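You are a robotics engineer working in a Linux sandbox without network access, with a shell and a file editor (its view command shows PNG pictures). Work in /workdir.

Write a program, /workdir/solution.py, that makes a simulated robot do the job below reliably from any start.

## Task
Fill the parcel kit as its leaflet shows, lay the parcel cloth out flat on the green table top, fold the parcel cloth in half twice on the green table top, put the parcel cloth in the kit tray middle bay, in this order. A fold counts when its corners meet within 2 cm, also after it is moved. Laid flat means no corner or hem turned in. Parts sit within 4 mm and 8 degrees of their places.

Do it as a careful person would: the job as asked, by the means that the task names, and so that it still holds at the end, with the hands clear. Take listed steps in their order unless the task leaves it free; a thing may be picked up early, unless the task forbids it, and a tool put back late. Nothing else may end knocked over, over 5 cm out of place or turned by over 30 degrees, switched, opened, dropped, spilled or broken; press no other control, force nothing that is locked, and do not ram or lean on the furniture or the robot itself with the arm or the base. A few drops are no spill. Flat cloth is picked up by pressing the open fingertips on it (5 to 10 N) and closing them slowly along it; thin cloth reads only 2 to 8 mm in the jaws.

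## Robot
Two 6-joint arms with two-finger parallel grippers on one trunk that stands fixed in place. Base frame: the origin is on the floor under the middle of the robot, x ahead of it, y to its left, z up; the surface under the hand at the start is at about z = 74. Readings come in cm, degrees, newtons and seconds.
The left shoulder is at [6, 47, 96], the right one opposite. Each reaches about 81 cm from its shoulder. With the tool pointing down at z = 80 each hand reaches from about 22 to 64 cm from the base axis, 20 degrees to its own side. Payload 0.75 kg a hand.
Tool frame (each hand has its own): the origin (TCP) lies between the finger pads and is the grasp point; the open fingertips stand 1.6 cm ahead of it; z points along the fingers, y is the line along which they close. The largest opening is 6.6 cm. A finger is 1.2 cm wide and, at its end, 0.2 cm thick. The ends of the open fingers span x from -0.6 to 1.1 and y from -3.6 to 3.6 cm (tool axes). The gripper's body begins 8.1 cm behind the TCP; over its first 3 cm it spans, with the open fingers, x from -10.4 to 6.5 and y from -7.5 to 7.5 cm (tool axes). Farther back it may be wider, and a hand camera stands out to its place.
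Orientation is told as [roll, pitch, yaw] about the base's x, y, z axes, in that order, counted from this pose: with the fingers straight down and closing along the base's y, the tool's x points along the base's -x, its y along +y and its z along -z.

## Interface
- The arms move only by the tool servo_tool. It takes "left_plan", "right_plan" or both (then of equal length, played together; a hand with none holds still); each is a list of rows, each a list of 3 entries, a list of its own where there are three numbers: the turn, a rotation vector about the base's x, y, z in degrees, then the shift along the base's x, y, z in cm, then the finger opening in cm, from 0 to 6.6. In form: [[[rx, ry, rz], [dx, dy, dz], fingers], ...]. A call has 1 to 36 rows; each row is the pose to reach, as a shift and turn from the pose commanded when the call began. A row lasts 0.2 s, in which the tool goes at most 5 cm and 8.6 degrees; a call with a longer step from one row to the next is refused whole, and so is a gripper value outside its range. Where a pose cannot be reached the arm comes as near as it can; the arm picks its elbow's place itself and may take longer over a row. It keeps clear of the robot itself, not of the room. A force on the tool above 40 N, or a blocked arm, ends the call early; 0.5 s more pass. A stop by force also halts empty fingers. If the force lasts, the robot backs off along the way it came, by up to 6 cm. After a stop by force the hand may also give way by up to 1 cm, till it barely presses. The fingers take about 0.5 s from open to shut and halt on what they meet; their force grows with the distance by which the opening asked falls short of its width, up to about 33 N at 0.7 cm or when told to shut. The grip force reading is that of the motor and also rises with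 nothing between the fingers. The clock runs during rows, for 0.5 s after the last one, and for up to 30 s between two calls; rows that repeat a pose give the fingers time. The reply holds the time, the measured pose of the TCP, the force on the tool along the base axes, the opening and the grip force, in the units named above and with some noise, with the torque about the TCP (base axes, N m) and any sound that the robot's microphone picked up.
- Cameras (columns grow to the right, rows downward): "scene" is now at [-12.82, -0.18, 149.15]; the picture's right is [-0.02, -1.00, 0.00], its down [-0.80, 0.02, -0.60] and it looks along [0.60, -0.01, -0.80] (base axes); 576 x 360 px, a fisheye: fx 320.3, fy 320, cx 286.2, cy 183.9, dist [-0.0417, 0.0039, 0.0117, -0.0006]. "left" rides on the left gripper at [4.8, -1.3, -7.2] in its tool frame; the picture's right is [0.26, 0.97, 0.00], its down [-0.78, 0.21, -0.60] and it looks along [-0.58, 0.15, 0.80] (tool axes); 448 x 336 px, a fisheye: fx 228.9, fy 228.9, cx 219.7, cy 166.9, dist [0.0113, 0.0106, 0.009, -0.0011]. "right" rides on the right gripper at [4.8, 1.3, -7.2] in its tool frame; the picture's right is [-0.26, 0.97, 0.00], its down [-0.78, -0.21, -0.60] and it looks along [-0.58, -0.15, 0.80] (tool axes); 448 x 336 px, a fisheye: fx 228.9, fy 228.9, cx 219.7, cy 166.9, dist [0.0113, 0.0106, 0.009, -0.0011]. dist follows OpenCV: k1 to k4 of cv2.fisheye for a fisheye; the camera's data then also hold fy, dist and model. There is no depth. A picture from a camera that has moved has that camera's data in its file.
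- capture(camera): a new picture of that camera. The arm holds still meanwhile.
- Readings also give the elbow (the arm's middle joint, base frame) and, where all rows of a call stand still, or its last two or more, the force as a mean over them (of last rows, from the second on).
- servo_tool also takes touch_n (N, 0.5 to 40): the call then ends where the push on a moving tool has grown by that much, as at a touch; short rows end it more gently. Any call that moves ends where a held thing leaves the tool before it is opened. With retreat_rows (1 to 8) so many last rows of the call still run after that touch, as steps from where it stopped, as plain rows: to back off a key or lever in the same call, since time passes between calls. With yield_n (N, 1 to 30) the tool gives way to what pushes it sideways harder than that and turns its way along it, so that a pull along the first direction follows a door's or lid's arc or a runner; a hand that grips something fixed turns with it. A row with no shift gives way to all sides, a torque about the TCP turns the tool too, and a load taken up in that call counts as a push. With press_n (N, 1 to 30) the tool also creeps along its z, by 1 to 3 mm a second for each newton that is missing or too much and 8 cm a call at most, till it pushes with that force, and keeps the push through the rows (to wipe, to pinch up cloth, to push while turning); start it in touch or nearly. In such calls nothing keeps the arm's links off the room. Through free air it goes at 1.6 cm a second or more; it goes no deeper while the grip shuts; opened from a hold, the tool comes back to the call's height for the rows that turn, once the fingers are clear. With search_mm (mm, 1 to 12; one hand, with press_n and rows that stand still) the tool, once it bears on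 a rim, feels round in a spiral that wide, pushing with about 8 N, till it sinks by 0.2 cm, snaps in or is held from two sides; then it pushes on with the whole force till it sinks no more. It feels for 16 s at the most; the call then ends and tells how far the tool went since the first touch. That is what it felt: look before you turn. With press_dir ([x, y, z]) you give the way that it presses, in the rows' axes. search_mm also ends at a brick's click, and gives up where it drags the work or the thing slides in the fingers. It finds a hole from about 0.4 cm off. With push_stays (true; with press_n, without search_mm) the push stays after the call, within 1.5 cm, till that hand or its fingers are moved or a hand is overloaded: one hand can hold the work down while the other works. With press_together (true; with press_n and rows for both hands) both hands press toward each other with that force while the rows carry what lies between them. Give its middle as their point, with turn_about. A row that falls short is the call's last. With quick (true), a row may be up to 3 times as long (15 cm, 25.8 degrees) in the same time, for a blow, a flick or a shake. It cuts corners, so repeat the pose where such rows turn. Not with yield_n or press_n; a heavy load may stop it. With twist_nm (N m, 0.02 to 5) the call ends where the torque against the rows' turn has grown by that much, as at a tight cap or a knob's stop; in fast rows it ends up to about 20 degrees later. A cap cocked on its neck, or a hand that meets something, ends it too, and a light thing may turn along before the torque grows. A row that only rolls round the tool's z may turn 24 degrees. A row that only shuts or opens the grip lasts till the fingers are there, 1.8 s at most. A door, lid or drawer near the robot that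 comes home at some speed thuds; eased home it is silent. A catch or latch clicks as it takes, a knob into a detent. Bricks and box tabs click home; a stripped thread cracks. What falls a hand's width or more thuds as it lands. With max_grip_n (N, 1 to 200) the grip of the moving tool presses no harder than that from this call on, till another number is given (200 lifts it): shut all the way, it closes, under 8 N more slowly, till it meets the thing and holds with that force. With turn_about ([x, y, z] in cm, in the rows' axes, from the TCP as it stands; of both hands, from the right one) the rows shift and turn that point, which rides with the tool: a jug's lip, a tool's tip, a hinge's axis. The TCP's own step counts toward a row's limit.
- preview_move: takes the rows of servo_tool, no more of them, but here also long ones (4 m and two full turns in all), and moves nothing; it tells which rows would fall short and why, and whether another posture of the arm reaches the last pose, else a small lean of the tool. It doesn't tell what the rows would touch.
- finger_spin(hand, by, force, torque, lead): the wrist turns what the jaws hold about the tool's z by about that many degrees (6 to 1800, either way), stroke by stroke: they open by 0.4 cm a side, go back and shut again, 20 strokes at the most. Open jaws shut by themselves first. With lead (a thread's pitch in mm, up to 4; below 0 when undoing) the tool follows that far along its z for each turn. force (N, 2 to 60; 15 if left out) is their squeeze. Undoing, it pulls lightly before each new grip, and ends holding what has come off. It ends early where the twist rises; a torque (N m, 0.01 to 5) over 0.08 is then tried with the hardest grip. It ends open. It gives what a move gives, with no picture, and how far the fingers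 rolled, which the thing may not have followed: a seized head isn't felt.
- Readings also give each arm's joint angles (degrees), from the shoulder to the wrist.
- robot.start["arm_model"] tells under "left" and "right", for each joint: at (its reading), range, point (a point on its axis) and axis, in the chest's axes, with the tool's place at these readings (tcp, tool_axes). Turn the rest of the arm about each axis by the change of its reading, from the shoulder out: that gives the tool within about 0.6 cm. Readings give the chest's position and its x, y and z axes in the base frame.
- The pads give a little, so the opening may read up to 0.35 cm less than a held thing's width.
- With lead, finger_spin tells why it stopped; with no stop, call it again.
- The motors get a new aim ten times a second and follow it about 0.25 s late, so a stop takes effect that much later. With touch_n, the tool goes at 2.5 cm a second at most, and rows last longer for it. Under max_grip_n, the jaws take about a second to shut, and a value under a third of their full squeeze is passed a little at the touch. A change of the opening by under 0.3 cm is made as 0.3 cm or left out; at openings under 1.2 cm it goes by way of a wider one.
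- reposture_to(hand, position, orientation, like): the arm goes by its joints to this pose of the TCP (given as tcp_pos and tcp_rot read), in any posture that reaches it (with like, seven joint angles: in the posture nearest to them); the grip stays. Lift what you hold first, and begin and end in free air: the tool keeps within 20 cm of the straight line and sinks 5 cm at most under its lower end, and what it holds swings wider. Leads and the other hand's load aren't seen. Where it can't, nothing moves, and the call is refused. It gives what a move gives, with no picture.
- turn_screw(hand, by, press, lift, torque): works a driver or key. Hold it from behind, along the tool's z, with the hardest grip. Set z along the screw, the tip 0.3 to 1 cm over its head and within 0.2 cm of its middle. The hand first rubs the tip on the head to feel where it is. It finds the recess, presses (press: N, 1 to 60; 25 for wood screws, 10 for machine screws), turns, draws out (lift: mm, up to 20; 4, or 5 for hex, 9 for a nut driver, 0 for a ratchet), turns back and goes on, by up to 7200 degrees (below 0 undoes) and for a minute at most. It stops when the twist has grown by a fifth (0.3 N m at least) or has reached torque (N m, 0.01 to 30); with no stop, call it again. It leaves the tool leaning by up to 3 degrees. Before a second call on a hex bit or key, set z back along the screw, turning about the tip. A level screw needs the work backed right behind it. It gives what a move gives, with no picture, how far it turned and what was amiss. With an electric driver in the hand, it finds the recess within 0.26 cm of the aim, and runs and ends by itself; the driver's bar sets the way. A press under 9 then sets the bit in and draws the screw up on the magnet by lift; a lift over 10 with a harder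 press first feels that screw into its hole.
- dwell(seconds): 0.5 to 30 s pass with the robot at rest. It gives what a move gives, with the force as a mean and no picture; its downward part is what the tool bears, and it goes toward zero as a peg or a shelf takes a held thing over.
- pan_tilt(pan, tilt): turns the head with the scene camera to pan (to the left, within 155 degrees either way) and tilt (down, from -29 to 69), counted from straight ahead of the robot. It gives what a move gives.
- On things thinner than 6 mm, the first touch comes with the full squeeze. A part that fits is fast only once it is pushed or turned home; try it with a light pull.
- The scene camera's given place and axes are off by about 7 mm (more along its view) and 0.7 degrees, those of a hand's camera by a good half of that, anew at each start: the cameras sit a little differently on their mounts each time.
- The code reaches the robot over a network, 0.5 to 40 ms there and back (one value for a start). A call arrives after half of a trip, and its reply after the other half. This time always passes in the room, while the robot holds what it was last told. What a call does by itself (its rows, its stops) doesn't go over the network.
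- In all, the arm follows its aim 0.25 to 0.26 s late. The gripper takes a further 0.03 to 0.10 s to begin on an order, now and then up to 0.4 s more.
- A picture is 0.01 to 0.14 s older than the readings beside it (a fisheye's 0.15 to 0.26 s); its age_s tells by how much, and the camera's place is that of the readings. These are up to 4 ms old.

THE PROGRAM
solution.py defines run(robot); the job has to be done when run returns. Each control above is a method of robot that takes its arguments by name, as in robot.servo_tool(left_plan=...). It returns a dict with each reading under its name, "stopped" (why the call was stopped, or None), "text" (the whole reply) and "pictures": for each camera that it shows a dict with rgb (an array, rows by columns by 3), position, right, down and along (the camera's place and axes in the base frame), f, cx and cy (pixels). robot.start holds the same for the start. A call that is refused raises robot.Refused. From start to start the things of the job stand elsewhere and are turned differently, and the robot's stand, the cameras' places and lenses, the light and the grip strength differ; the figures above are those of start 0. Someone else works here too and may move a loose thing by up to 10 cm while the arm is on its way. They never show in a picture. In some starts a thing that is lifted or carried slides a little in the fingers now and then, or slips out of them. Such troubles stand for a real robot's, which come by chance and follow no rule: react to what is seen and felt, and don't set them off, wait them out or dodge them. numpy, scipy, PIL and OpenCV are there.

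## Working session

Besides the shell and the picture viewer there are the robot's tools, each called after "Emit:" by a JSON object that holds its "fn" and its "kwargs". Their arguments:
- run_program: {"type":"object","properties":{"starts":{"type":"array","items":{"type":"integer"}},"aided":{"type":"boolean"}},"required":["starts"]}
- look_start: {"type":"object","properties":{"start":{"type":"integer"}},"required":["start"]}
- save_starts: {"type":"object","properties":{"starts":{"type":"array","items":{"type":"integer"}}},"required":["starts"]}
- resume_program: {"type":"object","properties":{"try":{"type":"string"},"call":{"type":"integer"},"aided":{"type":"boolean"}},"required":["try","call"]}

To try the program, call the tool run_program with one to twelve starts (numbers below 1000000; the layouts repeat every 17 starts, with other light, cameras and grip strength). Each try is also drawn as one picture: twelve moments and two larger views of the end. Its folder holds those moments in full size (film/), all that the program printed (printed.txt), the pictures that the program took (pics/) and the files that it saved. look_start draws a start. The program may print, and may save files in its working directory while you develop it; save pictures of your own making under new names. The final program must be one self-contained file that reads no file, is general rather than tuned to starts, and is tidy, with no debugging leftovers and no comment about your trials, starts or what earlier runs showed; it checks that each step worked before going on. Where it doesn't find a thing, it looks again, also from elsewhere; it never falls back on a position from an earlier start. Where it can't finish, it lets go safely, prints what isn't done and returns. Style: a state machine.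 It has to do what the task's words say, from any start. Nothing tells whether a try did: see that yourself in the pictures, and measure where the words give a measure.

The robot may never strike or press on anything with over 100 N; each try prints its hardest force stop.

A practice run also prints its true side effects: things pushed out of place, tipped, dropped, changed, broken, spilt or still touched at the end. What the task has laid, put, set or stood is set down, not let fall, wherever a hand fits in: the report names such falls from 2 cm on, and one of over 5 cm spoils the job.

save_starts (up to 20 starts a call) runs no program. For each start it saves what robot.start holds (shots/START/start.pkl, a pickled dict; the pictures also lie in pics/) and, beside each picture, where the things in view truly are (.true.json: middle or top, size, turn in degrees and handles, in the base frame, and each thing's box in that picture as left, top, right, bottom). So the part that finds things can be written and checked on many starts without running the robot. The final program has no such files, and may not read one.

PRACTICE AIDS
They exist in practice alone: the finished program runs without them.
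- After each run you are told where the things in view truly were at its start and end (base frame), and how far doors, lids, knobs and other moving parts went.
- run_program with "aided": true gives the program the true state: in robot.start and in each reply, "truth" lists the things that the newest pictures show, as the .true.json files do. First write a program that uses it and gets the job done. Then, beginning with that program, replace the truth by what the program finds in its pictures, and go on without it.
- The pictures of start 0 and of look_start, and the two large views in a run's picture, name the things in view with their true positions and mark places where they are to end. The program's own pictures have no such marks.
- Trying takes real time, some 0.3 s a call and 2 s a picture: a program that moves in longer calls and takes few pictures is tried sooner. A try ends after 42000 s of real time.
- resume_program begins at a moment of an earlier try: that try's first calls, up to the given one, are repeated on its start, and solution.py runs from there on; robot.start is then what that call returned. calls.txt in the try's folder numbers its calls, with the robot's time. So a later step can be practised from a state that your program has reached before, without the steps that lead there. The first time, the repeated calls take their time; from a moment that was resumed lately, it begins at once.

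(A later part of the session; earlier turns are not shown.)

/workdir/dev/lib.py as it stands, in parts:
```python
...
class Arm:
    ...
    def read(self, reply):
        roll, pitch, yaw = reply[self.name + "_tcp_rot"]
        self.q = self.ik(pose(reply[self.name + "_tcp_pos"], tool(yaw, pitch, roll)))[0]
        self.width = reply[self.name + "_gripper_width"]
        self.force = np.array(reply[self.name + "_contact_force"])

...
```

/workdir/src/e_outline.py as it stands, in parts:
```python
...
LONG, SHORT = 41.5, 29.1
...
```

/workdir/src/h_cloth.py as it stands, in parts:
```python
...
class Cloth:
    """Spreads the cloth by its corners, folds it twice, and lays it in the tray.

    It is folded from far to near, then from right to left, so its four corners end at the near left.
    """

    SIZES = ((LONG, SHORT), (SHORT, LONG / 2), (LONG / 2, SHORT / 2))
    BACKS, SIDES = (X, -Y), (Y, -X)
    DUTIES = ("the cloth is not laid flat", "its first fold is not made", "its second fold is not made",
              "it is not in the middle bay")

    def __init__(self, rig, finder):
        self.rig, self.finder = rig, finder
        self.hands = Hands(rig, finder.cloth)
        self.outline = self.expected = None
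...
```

```bash
cd /workdir && sed -n 125,245p src/h_cloth.py
```

```text
            if 17 < norm(line) < LONG + 2.5:
                found.append((value, a, b))
        return sorted(found, key=lambda entry: -entry[0])

    @staticmethod
    def corner_grab(corner):
        return Grab(corner.point + 2.3 * turn(2, corner.inward)[:, 0], corner.inward + 90, dbg.V.get('corner opening', 4.2),
                    slack=30 if corner.score > 0.2 else 45)

    def lift_plan(self, corners):
        """The grabs that bring two corners up side by side, and to which side the cloth will trail from them."""
        left, right = self.rig.arms
        grabs = {arm: self.corner_grab(corner) for arm, corner in corners.items()}
        line, middle = grabs[left].point - grabs[right].point, (grabs[left].point + grabs[right].point) / 2
        body = sum(c.score * turn(2, c.inward)[:, 0] for c in corners.values()) + 0.02 * (self.outline.middle - middle)
        sense, swivel = np.sign(np.cross(body, line)[2]), wrap(90 - heading(line))
        shares = np.array([0, 0.33, 0.66, 1])
        centres = middle + shares[:, None] * (on_table((36, 6)) - middle) + (7 + 25 * shares[:, None]) * Z
        for arm, side in ((left, 1), (right, -1)):
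            spin = np.clip(wrap(90 - 90 * sense - 45 * side * sense - corners[arm].inward - swivel), -50, 50)
            grabs[arm].stops = [*(centres + side * 0.46 * turn(2, shares * swivel) @ line),
                                on_table((35 - 12 * sense, 9 + 18 * side), 1)]
            grabs[arm].spins = np.r_[shares, 1] * (swivel + spin)
        return grabs, sense

    def choose(self):
        """The best pair of corners that the hands can take: grabs, plan and side; None if there is none."""
        left, right = self.rig.arms
        pairs, ease, options = self.pairs(), {}, []
        for value, a, b in pairs:
            for corners in ({left: a, right: b}, {left: b, right: a}):
                for key in corners.items():
                    if key not in ease:
                        ease[key] = self.hands.ease(key[0], self.corner_grab(key[1]))
                if unit(corners[left].point - corners[right].point)[1] > -0.45 and value > 0.18 * pairs[0][0]:
                    options.append((sum(ease[key] for key in corners.items()) / 4 - np.log(value), corners))
        for cost, corners in sorted(options, key=lambda entry: entry[0])[:4]:
            if np.isfinite(cost):
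                grabs, sense = self.lift_plan(corners)
                effort, plan = self.hands.plan(grabs)
                log('pair', cost, effort, sense, [(a.name, c.point[:2], c.inward, c.score) for a, c in corners.items()])  # DBG
                if plan:
                    return grabs, plan, sense
        return None

    def hang(self, tips):
        """How far the cloth hangs down from the hand on whose side it is shorter."""
        view, lengths = self.picture(), []
        for tip, other in (tips, tips[::-1]):
            drops = np.arange(45, 15, -0.5)
            points = tip + np.arange(0, 5)[:, None, None] * unit(other - tip) - drops[:, None] * Z
            covered = (sample(view.covered(), view.pixel(points)) * view.sees(points)).mean(0) > 0.3
            lengths.append(drops[covered.argmax()] if covered.any() else SHORT - 2.3)
        log('hang', lengths)  # DBG
        return np.clip(min(lengths), 22, LONG - 1)

    def spread(self):
        """Lifts two corners, stretches the cloth between them and lays it down trailing."""
        hands = self.hands
        self.rounds += 1
        choice = self.choose()
        if not choice or self.rounds % 6 == 0:
            return "fetch"
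        grabs, plan, sense = choice
        self.approach(grabs, plan[0])
        hands.take(grabs, plan[0], dict.fromkeys(grabs, 0.12))
        self.finder.cloth.T = None
        hands.carry(plan[1:-1], 2.5)
        self.lay_out(hands.stretch(plan[-2]), sense)
        return "inspect"

    def lay_out(self, span, sense):
        """Lays down the cloth that hangs between the hands, trailing from them along x with this sense."""
        rig, hands, front = self.rig, self.hands, self.finder.front
        sides = dict(zip(rig.arms, (Y, -Y)))
        long_side = 32.5 < span < 40
        length = SHORT - 3 if span < 40 else 23.0
        if span <= 32.5:
            hands.carry(hands.onward({arm: [on_table((35, 4), 44) + span / 2 * side] for arm, side in sides.items()}), 2.5)
            length = self.hang([apply(arm.tcp, PAD) for arm in rig.arms])
        depth = min(length + 3, SHORT)
        near = np.clip(self.board - SHORT - 4.4, front + 1.3, max(22, front + 1.3)) + (SHORT - depth) / 2
        drag = 3.0 if sense > 0 else np.clip(near - 18.8, 1, 3)
        for back, aside in itertools.product((0, 1.5, 3.5), (0, -2.5, 3)):
            middle = on_table((near + depth / 2, max(9.3 if span > 32.5 else 6, self.wall + 8 + span / 2) + aside))
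            end = middle - sense * (depth / 2 - 3 - back) * X
            way = trailing(end, sense * X, length, drag, length + 3 - depth)
            draws = {arm: 1.5 * (sense * X - side) for arm, side in sides.items()}
            landings = {arm: Grab(end + span / 2 * side - draws[arm], upright_yaw(arm.tcp) + 90, 4.6, draws[arm], 30)
                        for arm, side in sides.items()}
            plan = hands.onward({arm: way + span / 2 * side for arm, side in sides.items()}, landings)
            if plan:
                break
        log('lay', span, sense, near, length, back, aside, plan and list(plan[-1].values()))  # DBG
        hands.lay(landings, plan)
        self.tail, self.opposite = sense * X, end + np.outer((0.5, -0.5), span * Y) if span >= 40 else None
        self.lengthwise = 90 if long_side else 0 if length > 35 and span > 22 else None
        self.expect(middle, X * depth, Y * max(span + 6, 34))

    def expect(self, middle, one, other):
        """Notes a rectangle as the place where the cloth should now be."""
        shares = mesh(*[np.linspace(-0.54, 0.54, 7)] * 2)
        points = (middle + shares[np.abs(shares).max(1) > 0.5] @ (one, other))[:, :2]
        self.expected = np.maximum(points, (self.finder.front + 0.8, -np.inf))

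    def fetch(self):
        """Brings the cloth within reach of both hands, or shakes it up, by taking it with one."""
        rig, hands, options = self.rig, self.hands, []
        middle, shake = self.outline.middle, self.rounds % 6 == 0
        for corner, arm in itertools.product(self.outline.corners()[:7], rig.arms):
            grab = self.corner_grab(corner)
            lead = unit(on_table((36, 3)) - middle)
            end = on_table((36, 3), 1) + 9 * lead
            grab.stops = [grab.point + 6 * Z, *([on_table((33, 3 - 8 * arm.sign), 44)] * shake), end + 6 * Z, end]
            grab.spins = np.zeros(len(grab.stops))
            options.append((hands.ease(arm, grab) / 3 - 3 * unit(corner.point - middle) @ lead - corner.score, arm, grab))
        for _, arm, grab in sorted(options, key=lambda entry: entry[0])[:6]:
            plan = hands.plan({arm: grab})[1]
            if plan:
                log('fetch', arm.name, grab.point, grab.stops[-1])  # DBG
                self.approach({arm: grab}, plan[0])
```

```bash
cd /workdir && cat dev/t22.py && cat src/e_outline.py && cat dev/e6.py && cat dev/dbg.py
```

```text
# the cloth states on the kinematic stand-in with a drawn cloth
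import sys,time,os; sys.path.insert(0,'/workdir/dev')
import fake,dbg,lib; from lib import *
G=vars(lib); dbg.ECHO[0]=False; dbg.QUIET[0]=True; L=[]
lib.log=lambda *a: L.append(a)
dbg.V.update(eval(os.environ.get('V','{}')))
if dbg.V.get('single'): Cloth.BACKS=(X,Y)
def tilts(Ts): return [round(float(np.degrees(np.arccos(-T[2,2])))) for T in Ts or []]
def rect(m,a,b): return np.array([m+s*a/2+t*b/2 for s,t in ((1,1),(1,-1),(-1,-1),(-1,1))])
def step(job,st):
    t0,r0=time.process_time(),job.rig.robot.t
    try: n=job.STATES[st](job)
    except Retry as e: n='RETRY '+str(e)
    return '%s>%s %.0fcpu %.0fs'%(st,n,time.process_time()-t0,job.rig.robot.t-r0)
for s in eval(sys.argv[1]):
    job=fake.make(G,s); R=job.rig.robot; c=job.cloth; print('==',s,'front',job.finder.front,'board %.1f wall %.1f'%(c.board,c.wall),flush=True)
    c.hands.stretch=lambda p:[37,25,41.5][s%3] if 'spans' in sys.argv else 36.8
    c.left_behind=lambda *a: False
    near=np.clip(c.board-SHORT-4.4,job.finder.front+1.3,max(22,job.finder.front+1.3))
    if 'heap' in sys.argv:
        t=next(t for t in R.truth if t['name']=='parcel cloth'); P=np.array(t['corners']+t['own_corners'])[:,:2]; R.poly=cv2.convexHull(np.float32(P))[:,0]
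        step(job,'inspect'); print(step(job,'spread'),[(dbg.fmt(a[1:7]),tilts(a[7])) for a in L if a[0]=='lay']); L.clear()
    if 'again' in sys.argv:
        R.poly=rect(on_table((near+SHORT/2,9.3)),X*SHORT,Y*LONG); c.expect(R.poly.mean(0),X*SHORT,Y*LONG); c.tail=X; c.lengthwise=90
        step(job,'inspect'); print(step(job,'spread'),[(dbg.fmt(a[1:7]),tilts(a[7])) for a in L if a[0]=='lay']); L.clear()
    if 'fold' in sys.argv:
        Rz=turn(2,float(s%5-2)*1.5)
        R.poly=rect(on_table((near+SHORT/2,float(os.environ.get('YC',9.3)))),Rz@X*SHORT,Rz@Y*LONG); c.expect(R.poly.mean(0),X*SHORT,Y*LONG)
        cl=c.near_tail
        def close(tail,*a):
            l,w=c.SIZES[c.folds]; B=c.BACKS[c.folds]; R.poly=rect(tail.mean(0)+(l/4+.8)*B,l/2*B,w*np.cross(Z,B)); return cl(tail,*a)
        c.near_tail=close
        for k in (1,2):
            step(job,'inspect'); r=step(job,'fold')
            print(' ',r,[(a[1],a[2].round(1).tolist(),[round(float(T[0,3])) for T in a[3][0]]) for a in L if a[0]=='fold plan'],[round(float(a[4]),1) for a in L if a[0]=='fold way'][:8],'tilts',[tilts(p) for a in L if a[0]=='fold plan' for p in a[3][:1]],[tilts(a[2]) for a in L if a[0]=='close'],[int(a[3] is not None) for a in L if a[0]=='corner'],[(a[1],tilts(a[2])) for a in L if a[0]=='wipe']); L.clear()
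            if c.folds!=k: break
        else:
            step(job,'inspect'); print(' ',step(job,'stow'),[round(float(a[3]),1) for a in L if a[0]=='stow way'],[tilts(a[4]) for a in L if a[0]=='stow'],step(job,'check')[:12]); L.clear()
# ---------------------------------------------------------------- seeing the cloth

LONG, SHORT = 41.5, 29.1


class Corner:
    """A tip of the cloth's outline, the heading into the cloth there, and how like a free corner it is."""

    def __init__(self, point, inward, score):
        self.point, self.inward, self.score = on_table(point), inward, score


class Outline:
    """What some views show of the cloth on the table, or of its part about a spot."""

    STEP = 0.2

    def __init__(self, views, front, spot=None):
        low, high = ((0, -48), (front + 58, 40)) if spot is None else (spot[:2] - 10, spot[:2] + 10)
        chart = self.chart = Chart((max(low[0], front + 0.3), low[1]), high, self.STEP)
        total, weights = 0, 1e-6
        for view in views:
            values, seen = chart.draw(view, view.covered(), TABLE + 0.15)
            weight = seen * (view.lens[0] / norm(on_table(chart.xy) - view.eye)) ** 2 * (4 - 3 * values)
            total, weights = total + weight * values, weights + weight
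        self.values, self.seen = np.float32(total / weights), np.uint8(weights > 1e-3)
        self.mask = largest(cv2.morphologyEx(np.uint8(self.values > 0.5), cv2.MORPH_OPEN, np.ones((3, 3))), 3)
        self.area = self.mask.sum() * self.STEP ** 2
        if self.area < (25 if spot is None else 5):
            raise Retry("the cloth is not in view")
        cells = cv2.findContours(np.uint8(self.mask), cv2.RETR_EXTERNAL, cv2.CHAIN_APPROX_NONE)[0][0][:, 0, ::-1]
        rim = chart.place(np.vstack([cells, cells[:1]]))
        arcs = np.r_[0, np.cumsum(norm(np.diff(rim, axis=0)))]
        rim = np.stack([np.interp(np.arange(0, arcs[-1], self.STEP), arcs, column) for column in rim.T], -1)
        self.rim = sum(np.roll(rim, k, 0) for k in (-1, 0, 1)) / 3
        self.sure = self.at(cv2.erode(self.seen, np.ones((5, 5)), borderValue=0), self.rim) > 0
        self.middle = on_table(chart.xy[self.mask].mean(0))

    def at(self, image, points):
        return sample(image, self.chart.cell(points)[..., ::-1])

    def corners(self):
        """The tips of the outline, the likeliest corners first."""
        rim, count = self.rim, len(self.rim)
        sides, bows, straights, gaps = [], [], [], []
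        for sense in (1, -1):
            arcs = rim[(np.arange(count)[:, None] + sense * np.arange(4, 50)) % count]
            side = unit(arcs[:, 12:17].mean(1) - arcs[:, :3].mean(1))
            across = side[:, ::-1] * (1, -1)
            offsets = np.abs(((arcs - arcs[:, :3].mean(1)[:, None]) * across[:, None]).sum(-1))
            sides.append(side)
            bows.append(offsets[:, :18].max(1))
            straights.append(np.cumprod(offsets < 0.3 + 0.015 * np.arange(46), 1).mean(1))
            gaps.append(((rim - arcs[:, :3].mean(1)) * across).sum(-1))
        angles = np.degrees(np.arccos(np.clip((sides[0] * sides[1]).sum(-1), -1, 1)))
        inward = unit(sides[0] + sides[1])
        scores = (np.exp(-0.5 * ((angles - 88) / 16) ** 2) / (1 + (np.hypot(*bows) / 0.45) ** 2)
                  / (1 + (np.hypot(*gaps) / 0.35) ** 2) * (0.3 + 0.7 * np.sqrt(straights[0] * straights[1])))
        scores = np.maximum(scores * (0.12 + 0.88 * self.sure), 0.04 * (1 - angles / 160))
        scores *= self.at(np.uint8(self.mask), rim + 1.5 * inward) > 0
        corners = []
        while scores.max() > 0.005:
            k = scores.argmax()
            corners.append(Corner(rim[k] - 0.15 * inward[k], heading(inward[k]), scores[k]))
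            scores[norm(rim - rim[k]) < 3] = 0
        return corners

    def border(self, a, b, shares, reach):
        """How far the border lies to the right of the line from a to b, at these shares of it; nan where unseen."""
        steps = np.linspace(-reach, reach, 81)
        points = (a + shares[:, None] * (b - a))[:, None] + steps[:, None] * np.cross(unit(b - a), Z)
        values = self.at(self.values, points)
        inside = np.minimum.accumulate(np.maximum.accumulate(values[:, ::-1], 1)[:, ::-1], 1)
        known = (self.at(self.seen, points) > 0).all(1) & (inside[:, 0] > 0.9) & (inside[:, -1] < 0.1)
        return np.where(known, reach * (2 * inside.mean(1) - 1), np.nan)

    def tip(self, corner, one, other, span, reach):
        """Where the two edges meet that leave about this corner in these directions; None if they are not seen."""
        shares = np.linspace(0.1, 1, 28)
        for reach in (reach, 0.7):
            moves = []
            for along, inward in ((one, other), (other, one)):
                ends = (corner, corner + span * along)
                line = (*ends, shares) if np.cross(along, inward)[2] > 0 else (*ends[::-1], 1 - shares)
                moves.append(straight(shares, self.border(*line, reach))[0] * inward)
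            corner = corner - sum(moves)
            if np.isnan(corner).any():
                return None
        return corner

    def hem(self, a, b):
        """The share of the straight way from a to b that runs along the rim."""
        return (norm(np.linspace(a, b, 25)[:, None, :2] - self.rim).min(1) < 1.2).mean()

    def quad(self):
        """The corners, anticlockwise, at which the outline's four straight sides meet."""
        corners = on_table(cv2.boxPoints(cv2.minAreaRect(np.float32(self.rim))))
        corners = corners[np.argsort(heading(corners - corners.mean(0)))]
        shares = np.linspace(0.12, 0.88, 30)
        for reach in (2.0, 0.8):
            lines = []
            for a, b in zip(corners, np.roll(corners, -1, 0)):
                ends = straight(shares, self.border(a, b, shares, reach))
                a, b = np.array([a, b]) + np.nan_to_num(ends)[:, None] * np.cross(unit(b - a), Z)
                lines.append(np.cross([*a[:2], 1], [*b[:2], 1]))
            meets = np.cross(np.roll(lines, 1, 0), lines)
            corners = on_table(meets[:, :2] / meets[:, 2:])
        return corners

    def fault(self, size, over, under, flat):
        """What keeps the outline from being a rectangle of this size, within these margins; None if nothing."""
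        quad = self.quad()
        sides = norm(np.roll(quad, -1, 0) - quad)
        misses = sides - np.tile(size if sides[0] > sides[1] else size[::-1], 2)
        polygon = np.float32(quad[:, :2])
        depths = np.array([cv2.pointPolygonTest(polygon, point, True) for point in self.rim[self.sure].tolist()])
        clear = norm(self.rim[self.sure][:, None] - polygon).min(1) > 4
        sharp = [corner.point for corner in self.corners() if corner.score > 0.06]
        tips = [min((norm(point - corner) for point in sharp), default=np.inf) for corner in quad]
        log('shape', sides, 'area', self.area / np.prod(size), cv2.contourArea(polygon) / np.prod(size), 'depths', depths.min(), depths[clear].max(), 'tips', tips, 'sure', self.sure.mean())  # DBG
        if misses.max() > over or misses.min() < -under:
            return f"it measures {sides[::2].mean():.1f} by {sides[1::2].mean():.1f} cm"
        if max(-depths.min(), depths[clear].max()) > (1.6 if flat else 2.5):
            return "a side is not straight"
        if flat and max(tips) > 1.8:
            return "a corner is turned in"
        if flat and cv2.contourArea(polygon) < 0.945 * np.prod(size):
            return "it is wrinkled"
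        return None


def straight(shares, values):
    """The values at shares 0 and 1 of a straight line through the known values, outliers left aside."""
    known = np.isfinite(values)
    if known.sum() < 4:
        return np.full(2, np.nan)
    factors, values = np.stack([1 - shares, shares], -1)[known], values[known]
    ends = np.full(2, np.median(values))
    for scale in (0.6, 0.3, 0.2, 0.2):
        weights = 1 / (1 + ((values - factors @ ends) / scale) ** 2)
        ends = np.linalg.solve(factors.T * weights @ factors + 0.02 * np.array([[1, -1], [-1, 1]]), factors.T @ (weights * values))
    return ends

# dev driver: whole job, with variants, error capture and a real-time cap
import os, time, traceback
def bias(job):
    A, B = [], []
    for t in job.finder.parts:
        c = [np.array(u['centre']) for u in dbg.STATE.get('truth') or [] if u['name'] == t.shape.name]
        if t.T is not None and c:
            c = min(c, key=lambda p: norm(p - t.middle))
            if norm(c - t.middle) < 2.5: A.append(c[:2]); B.append(t.middle[:2])
    if len(A) > 3:
        A, B = np.array(A), np.array(B); a, b = A - A.mean(0), B - B.mean(0)
        ang = np.degrees(np.arctan2((a[:, 0] * b[:, 1] - a[:, 1] * b[:, 0]).sum(), (a * b).sum()))
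        R = turn(2, ang); dbg.BIAS[0] = pose(np.r_[B.mean(0), 0] - R @ np.r_[A.mean(0), 0], R); log('BIAS', len(A), ang, B.mean(0) - A.mean(0))
def run(robot):
    if (again := dbg.resumed(robot, globals())): job, state = again
    else: job, state = Job(robot), 'wake'
    s = int(os.getcwd().split('start')[-1]); t0 = time.time()
    dbg.V.update({'shots': 1, 'keep': 1, 'go on': 1, 'true behind': 1})
    k = [34, 35, 36, 37, 39, 41, 42, 44, 46, 47, 48, 50].index(s)
    P = ((0, (1.4, 4.5)), (45, (1.3, 1.3)), (90, (2.6, 1.4)))
    dbg.V.update(stow=P[k % 3:] + P[:k % 3], undo=(6, 6, 3.5, 6)[k % 4])
    if k % 4 == 1: dbg.V.update(angles=((22, 45, 0), (12, 25, 0)))
    if k % 4 == 3: dbg.V.update(angles=((45, 22, 0), (45, 25, 0)))
    log('VARIANT', dbg.V)
    def wrap_state(name, f):
        def g(job):
            if time.time() - t0 > 60 * 120 and name not in ('finish', 'stow', 'check'):
                log('TIME UP'); dbg.status('end'); return 'done'
            try:
                n = f(job); log('did', name, 'min', (time.time() - t0) / 60)
                if name == 'survey': bias(job)
                return n
            except Retry: raise
            except Exception as e:
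                log('EXCEPTION', traceback.format_exc()); raise Retry('EXCEPTION ' + repr(e)[:80])
        return g
    Job.STATES = {k: wrap_state(k, f) for k, f in Job.STATES.items()}
    Job.PATIENCE = 13
    job.run(state)
    if job.kit.slot and job.calibrated and time.time() - t0 < 60 * 90:
        log('KIT SKIPPED'); print('kit skipped')
        for slot in job.kit.slots: slot.thing = slot.thing or True
        job.run('inspect')
    log('REAL MIN', (time.time() - t0) / 60, 'cpu', time.process_time())
import numpy as np, pickle, cv2, time, os
from PIL import Image
np.set_printoptions(suppress=True,linewidth=220,precision=2)
QUIET=[False]; ECHO=[False]; STATE={'t':0,'n':0}
def fmt(a):
    if isinstance(a,np.ndarray) and a.shape==(4,4):
        return 'P(%.2f %.2f %.2f|x %.1f|z %.3f %.3f %.3f)'%(*a[:3,3],np.degrees(np.arctan2(a[1,0],a[0,0])),*a[:3,2])
    if isinstance(a,(float,np.floating)): return '%.2f'%a
    if isinstance(a,(list,tuple)): return '('+' '.join(fmt(x) for x in a)+')'
    return str(a)
def log(*a):
    s='[%d %.0f] '%(STATE['n'],STATE['t'])+' '.join(fmt(x) for x in a)
    if ECHO[0]: print(s)
    elif not QUIET[0]:
        with open('log.txt','a') as f: f.write(s+'\n')
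def keep(name,obj):
    if ECHO[0] or QUIET[0]: return
    os.makedirs('keep',exist_ok=True)
    pickle.dump(obj,open('keep/%s.pkl'%name,'wb'))
def overlay(view,items=(),z=1):
    im=view.rgb.copy(); im[view.hidden>0]=im[view.hidden>0]//2+np.uint8([0,0,50])
    im=cv2.resize(im,None,fx=z,fy=z,interpolation=cv2.INTER_CUBIC)
    for k,it in enumerate(items):
        P=it[0].edges(it[1],view.eye)[0] if isinstance(it,tuple) else np.reshape(it,(-1,3))
        for u in (view.pixel(P)+.5)*z-.5: cv2.circle(im,(int(round(u[0])),int(round(u[1]))),1 if isinstance(it,tuple) else 2,[(0,255,255),(255,255,0),(255,0,255)][k%3],-1)
    return im
def snap(name,view,items=()):
    if ECHO[0] or QUIET[0]: return
    os.makedirs('dbg',exist_ok=True)
    im=view if isinstance(view,np.ndarray) else overlay(view,items,2)
    Image.fromarray(im).save('dbg/%04d_%s.jpg'%(STATE['n'],name.replace(' ','_')),quality=90)
def truth(thing):
    """the true entry nearest to a thing's supposed middle, as text"""
    try:
        T=thing.T;m=thing.middle if hasattr(thing.shape,'length') else T[:3,3]-T[:3,2]*thing.shape.half[2]
        t=min((t for t in STATE['truth'] if t['name']==thing.shape.name),key=lambda t:np.linalg.norm(t['centre']-m))
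        return 'mine-true %s true %s yaw %s tilt %s'%((m-t['centre']).round(2),t['centre'],t.get('yaw'),t.get('tilt'))
    except Exception as e: return ''
def _shared(G): return {k:v for k,v in G.items() if k in ('TRAY','BLACK','PINK','REEL','BOTTLE','CANDLE','WAX','SEAL','LEAFLET')}
def checkpoint(job,state,G):
    if ECHO[0] or QUIET[0]: return
    ids={id(v):k for k,v in _shared(G).items()};ids[id(job.rig.robot)]='robot'
    class P(pickle.Pickler):
        def persistent_id(s,o):
            if isinstance(o,type) and G.get(o.__name__) is o: return 'class '+o.__name__
            return ids.get(id(o))
        def reducer_override(s,o):
            if type(o).__name__=='View': return (object.__new__,(type(o),),dict(o.__dict__,maps=None))
            return NotImplemented
    os.makedirs('keep',exist_ok=True)
    P(open('keep/ck%04d.pkl'%STATE['n'],'wb'),2).dump((job,state,dict(STATE)))
def restore(path,robot,G):
    class U(pickle.Unpickler):
        def persistent_load(s,k): return robot if k=='robot' else G[k[6:]] if k.startswith('class ') else G[k]
    job,state,st=U(open(path,'rb')).load();STATE.update(st)
    return job,state
def resumed(robot,G):
    """(job,state) if this run is a resume; dev/resume.json maps 'time' of the moment to a checkpoint"""
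    import glob,json
    if robot.start.get('time',0)<1: return None
    best=None
    for d in open('/workdir/dev/resume.txt').read().split():
        for l in open(f'/workdir/runs/{d}/log.txt'):
            if ' CHECKPOINT ' in l:
                w=l.split();k=w.index('CHECKPOINT');miss=abs(float(w[k+2])-robot.start['left_tcp_pos'][0])+abs(float(w[k+3])-robot.start['right_tcp_pos'][1])+abs(float(w[k+4])-robot.start['time'])/20
                if best is None or miss<=best[0]: best=(miss,f'/workdir/runs/{d}/keep/ck%04d.pkl'%int(w[k+1]))
    job,state=restore(best[1],robot,G);log('resumed',best)
    return job,state
def mark(job,state,G):
    log('STATE',state,'CHECKPOINT',STATE['n'],job.rig.left.fk(job.rig.left.q)[0,3],job.rig.right.fk(job.rig.right.q)[1,3],float(STATE['t']))
    checkpoint(job,state,G)
# ---- cloth
V={}; BIAS=[np.eye(4)]
def tc():
    return next((t for t in STATE.get('truth') or [] if t['name']=='parcel cloth'),None)
def own():
    t=tc(); return None if not t or 'own_corners' not in t else np.array(t['own_corners'])@BIAS[0][:3,:3].T+BIAS[0][:3,3]
def view(c,v,name='v'):
    if ECHO[0] or QUIET[0]: return
    name+='-'+(v.arm.name if v.arm else 'scene'); snap(name,v.rgb)
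    if V.get('keep'): keep('view%04d_%s'%(STATE['n'],name),dict(rgb=v.rgb,lens=v.lens,frame=v.frame,hidden=v.hidden,reference=v.reference,arm=v.arm and v.arm.name,truth=STATE.get('truth') or [],tcps=[b.tcp for b in c.rig.arms],bias=BIAS[0],tray=c.rig.things[0].T,leaflet=c.rig.things[3].T))
def status(name):
    C=own()
    if C is not None:
        D=np.linalg.norm(C[:,None]-C,axis=-1)
        log('TRUE',name,C.round(2).tolist(),'open',tc()['lies_open'],'top',tc()['top_z'],'d01 %.1f d32 %.1f d03 %.1f d12 %.1f max %.1f'%(D[0,1],D[3,2],D[0,3],D[1,2],D.max()))
def shots(c,name):
    if not V.get('shots'): return
    for a in [a for a in c.rig.arms if a.tcp[0,3]>18 and abs(a.tcp[1,3])<56][:2]+[None]*(name!='pinched'): view(c,c.rig.picture(a),name)
    status(name); log('widths',[a.width for a in c.rig.arms],[a.tcp[:3,3] for a in c.rig.arms])
def crease(c,across):
    C=own()
    if C is None: return ''
    out=[]
    for a,b in (c.rig.arms,c.rig.arms[::-1]):
        p,q=[x.tcp[:3,:3]@(.25,0,1.6)+x.tcp[:3,3] for x in (a,b)]; d=(C-p)@across; near=np.linalg.norm(C-p,axis=1)<np.linalg.norm(C-q,axis=1)
        out.append(d[near].round(2).tolist())
    return 'true offsets %s'%out
def outline(c,vs):
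    status('look')
    if ECHO[0] or QUIET[0]: return
    o=c.outline; m=o.middle; H=27; st=H/195; g=np.arange(H,-H,-st)[:390]; P=np.stack(np.meshgrid(g+m[0],g+m[1],[74.15],indexing='ij'),-1)[:,:,0]; acc=0;w=0
    for v in vs:
        k=v.sees(P)*(1/np.linalg.norm(P-v.eye,axis=-1))**8; u=v.pixel(P).astype(np.float32); acc=acc+k[...,None]*cv2.remap(v.rgb,u[...,0],u[...,1],cv2.INTER_LINEAR); w=w+k
    im=np.ascontiguousarray(np.uint8(acc/(w[...,None]+1e-40))); U=lambda p:(int(round((m[1]+H-p[1])/st)),int(round((m[0]+H-p[0])/st)))
    for p,s in zip(o.rim,o.sure): cv2.circle(im,U(p),0,(0,0,255) if s else (255,0,255))
    for k,p in enumerate(own() if own() is not None else []): cv2.circle(im,U(p),2,(255,0,0),-1); cv2.putText(im,str(k),U(p-(2,0,0)),0,.4,(255,0,0),1)
    for k in o.corners()[:6]:
        a=np.radians(k.inward); cv2.line(im,U(k.point),U(k.point+2.3*np.array([np.cos(a),np.sin(a),0])),(0,255,255),1); cv2.putText(im,'%d'%(100*k.score),U(k.point+(1,0,0)),0,.45,(255,255,0),1)
    cv2.putText(im,'%.0f %.0f'%tuple(m[:2]),(300,385),0,.45,(255,255,255),1); snap('top',im)
def behind(corner,folds,share):
    """the true verdict, where there is one"""
    C=own()
    if C is None or not V.get('true behind'): return share
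    near=C[np.argsort(np.linalg.norm(C[:,:2]-corner[:2],axis=1))[:2*folds]]
    low=near[:,2].min()<75.6; log('true behind',low,near[:,2]); return float(low)
```

```bash
cd /workdir && python3 - <<'E'
p='src/h_cloth.py'; s=open(p).read()
s=s.replace("SIZES = ((LONG, SHORT), (SHORT, LONG / 2), (LONG / 2, SHORT / 2))","SIZES = ((SHORT, LONG), (LONG, SHORT / 2), (LONG / 2, SHORT / 2))")
open(p,'w').write(s)
p='src/e_outline.py'; s=open(p).read()
s=s.replace("misses = sides - np.tile(size if sides[0] > sides[1] else size[::-1], 2)","misses = sides - np.tile(sorted(size, reverse=bool(sides[0] > sides[1])), 2)")
open(p,'w').write(s)
E
python3 dev/build.py && (time python3 dev/t22.py "[0,5,8,4]" fold > /tmp/a.txt 2>&1 &  V="{'single':6}" python3 dev/t22.py "[0,5,8,4]" fold > /tmp/b.txt 2>&1; wait); cat /tmp/a.txt; echo; cat /tmp/b.txt
```

```text
== 0 front 17.9 board 52.2 wall -17.4
  fold>inspect 2cpu 60s [((45, 45), [29.5, 10.0], [45, 44])] [1.3] tilts [[0, 0]] [[0, 0]] [1, 1, 1, 1] [(['left', 'right'], [1, 1]), (['left', 'right'], [20, 20])]
  fold>inspect 2cpu 68s [((0, 0), [37.6, 6.0], [32, 44])] [3.9] tilts [[24, 0]] [[24, 24]] [1, 1, 1, 1] [(['left'], [1]), (['left'], [20])]
  stow>check 2cpu 41s [1.8, 2.0, inf, 1.6, 1.9, 2.2] [[4, 0]] check>RETRY 
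== 5 front 17.9 board 47.8 wall -32.4
  fold>inspect 2cpu 60s [((45, 45), [29.5, 10.1], [46, 44])] [3.9] tilts [[4, 16]] [[0, 0]] [1, 1, 1, 1] [(['left', 'right'], [1, 1]), (['left', 'right'], [20, 20])]
  fold>inspect 4cpu 70s [((0, 0), [37.6, 6.0], [31, 45])] [6.0] tilts [[36, 12]] [[36, 24]] [1, 1, 1, 1] [(['left'], [1]), (['left'], [20])]
  stow>check 2cpu 42s [2.1, 2.1, inf, 1.7, 4.3, 2.0] [[4, 0]] check>RETRY 
== 8 front 22.0 board 53.8 wall -27.4
  fold>inspect 2cpu 61s [((45, 45), [29.5, 8.8], [48, 50])] [1.8] tilts [[0, 12]] [[0, 0]] [1, 1, 1, 1] [(['left', 'right'], [1, 1]), (['left', 'right'], [20, 20])]
  fold>inspect 3cpu 68s [((0, 0), [37.6, 6.0], [32, 44])] [3.9] tilts [[24, 0]] [[24, 24]] [1, 1, 1, 1] [(['left'], [1]), (['left'], [20])]
  stow>check 2cpu 42s [1.9, 2.2, 1.9, 1.8, 2.0, 2.1] [[4, 0]] check>RETRY 
== 4 front 22.0 board 58.9 wall -37.4
  fold>inspect 2cpu 60s [((45, 45), [29.5, 8.6], [48, 50])] [1.6] tilts [[0, 12]] [[0, 0]] [1, 1, 1, 1] [(['left', 'right'], [1, 1]), (['left', 'right'], [20, 20])]
  fold>inspect 2cpu 66s [((0, 0), [37.6, 6.0], [32, 44])] [3.9] tilts [[24, 0]] [[36, 24]] [1, 1, 1, 1] [(['left'], [1]), (['left'], [20])]
  stow>check 2cpu 43s [2.1, 2.1, 2.1, 1.8, 4.2, 1.9] [[4, 0]] check>RETRY 

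== 0 front 17.9 board 52.2 wall -17.4
  fold>inspect 2cpu 60s [((45, 45), [29.5, 10.0], [45, 44])] [1.3] tilts [[0, 0]] [[0, 0]] [1, 1, 1, 1] [(['left', 'right'], [1, 1]), (['left', 'right'], [20, 20])]
  fold>inspect 2cpu 103s [((0, None), [37.6, -10.8], [37])] [0.5] tilts [[0]] [[24]] [1, 1, 1, 1] [(['left'], [28]), (['left'], [12]), (['right'], [4]), (['left', 'right'], [44, 1])]
  stow>check 2cpu 42s [1.7, 1.8, 2.1, 1.8, 1.5, 2.2] [[0, 0]] check>RETRY 
== 5 front 17.9 board 47.8 wall -32.4
  fold>inspect 3cpu 60s [((45, 45), [29.5, 10.1], [46, 44])] [3.9] tilts [[4, 16]] [[0, 0]] [1, 1, 1, 1] [(['left', 'right'], [1, 1]), (['left', 'right'], [20, 20])]
  fold>inspect 2cpu 111s [((0, None), [37.6, -10.7], [37])] [0.5] tilts [[0]] [[24]] [1, 1, 1, 1] [(['left'], [28]), (['left'], [12]), (['right'], [4]), (['right'], [1]), (['right'], [8])]
  stow>check 2cpu 42s [2.0, 2.0, 3.3, 2.1, 2.5, 1.9] [[0, 0]] check>RETRY 
== 8 front 22.0 board 53.8 wall -27.4
  fold>inspect 3cpu 61s [((45, 45), [29.5, 8.8], [48, 50])] [1.8] tilts [[0, 12]] [[0, 0]] [1, 1, 1, 1] [(['left', 'right'], [1, 1]), (['left', 'right'], [20, 20])]
  fold>inspect 2cpu 104s [((0, None), [37.6, -12.0], [37])] [0.6] tilts [[0]] [[24]] [1, 1, 1, 1] [(['right'], [1]), (['right'], [1]), (['right'], [1]), (['left', 'right'], [40, 4])]
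  stow>check 2cpu 43s [1.3, 1.8, 1.6, 1.9, 1.4, 2.3] [[0, 0]] check>RETRY 
== 4 front 22.0 board 58.9 wall -37.4
  fold>inspect 3cpu 60s [((45, 45), [29.5, 8.6], [48, 50])] [1.6] tilts [[0, 12]] [[0, 0]] [1, 1, 1, 1] [(['left', 'right'], [1, 1]), (['left', 'right'], [20, 20])]
  fold>inspect 2cpu 104s [((0, None), [37.6, -12.2], [37])] [0.6] tilts [[0]] [[24]] [1, 1, 1, 1] [(['right'], [1]), (['right'], [1]), (['right'], [1]), (['left', 'right'], [40, 4])]
  stow>check 2cpu 44s [1.3, 1.8, 1.7, 1.8, 1.4, 2.2] [[0, 0]] check>RETRY 
real	0m43.600s
user	0m41.676s
sys	0m0.623s
```

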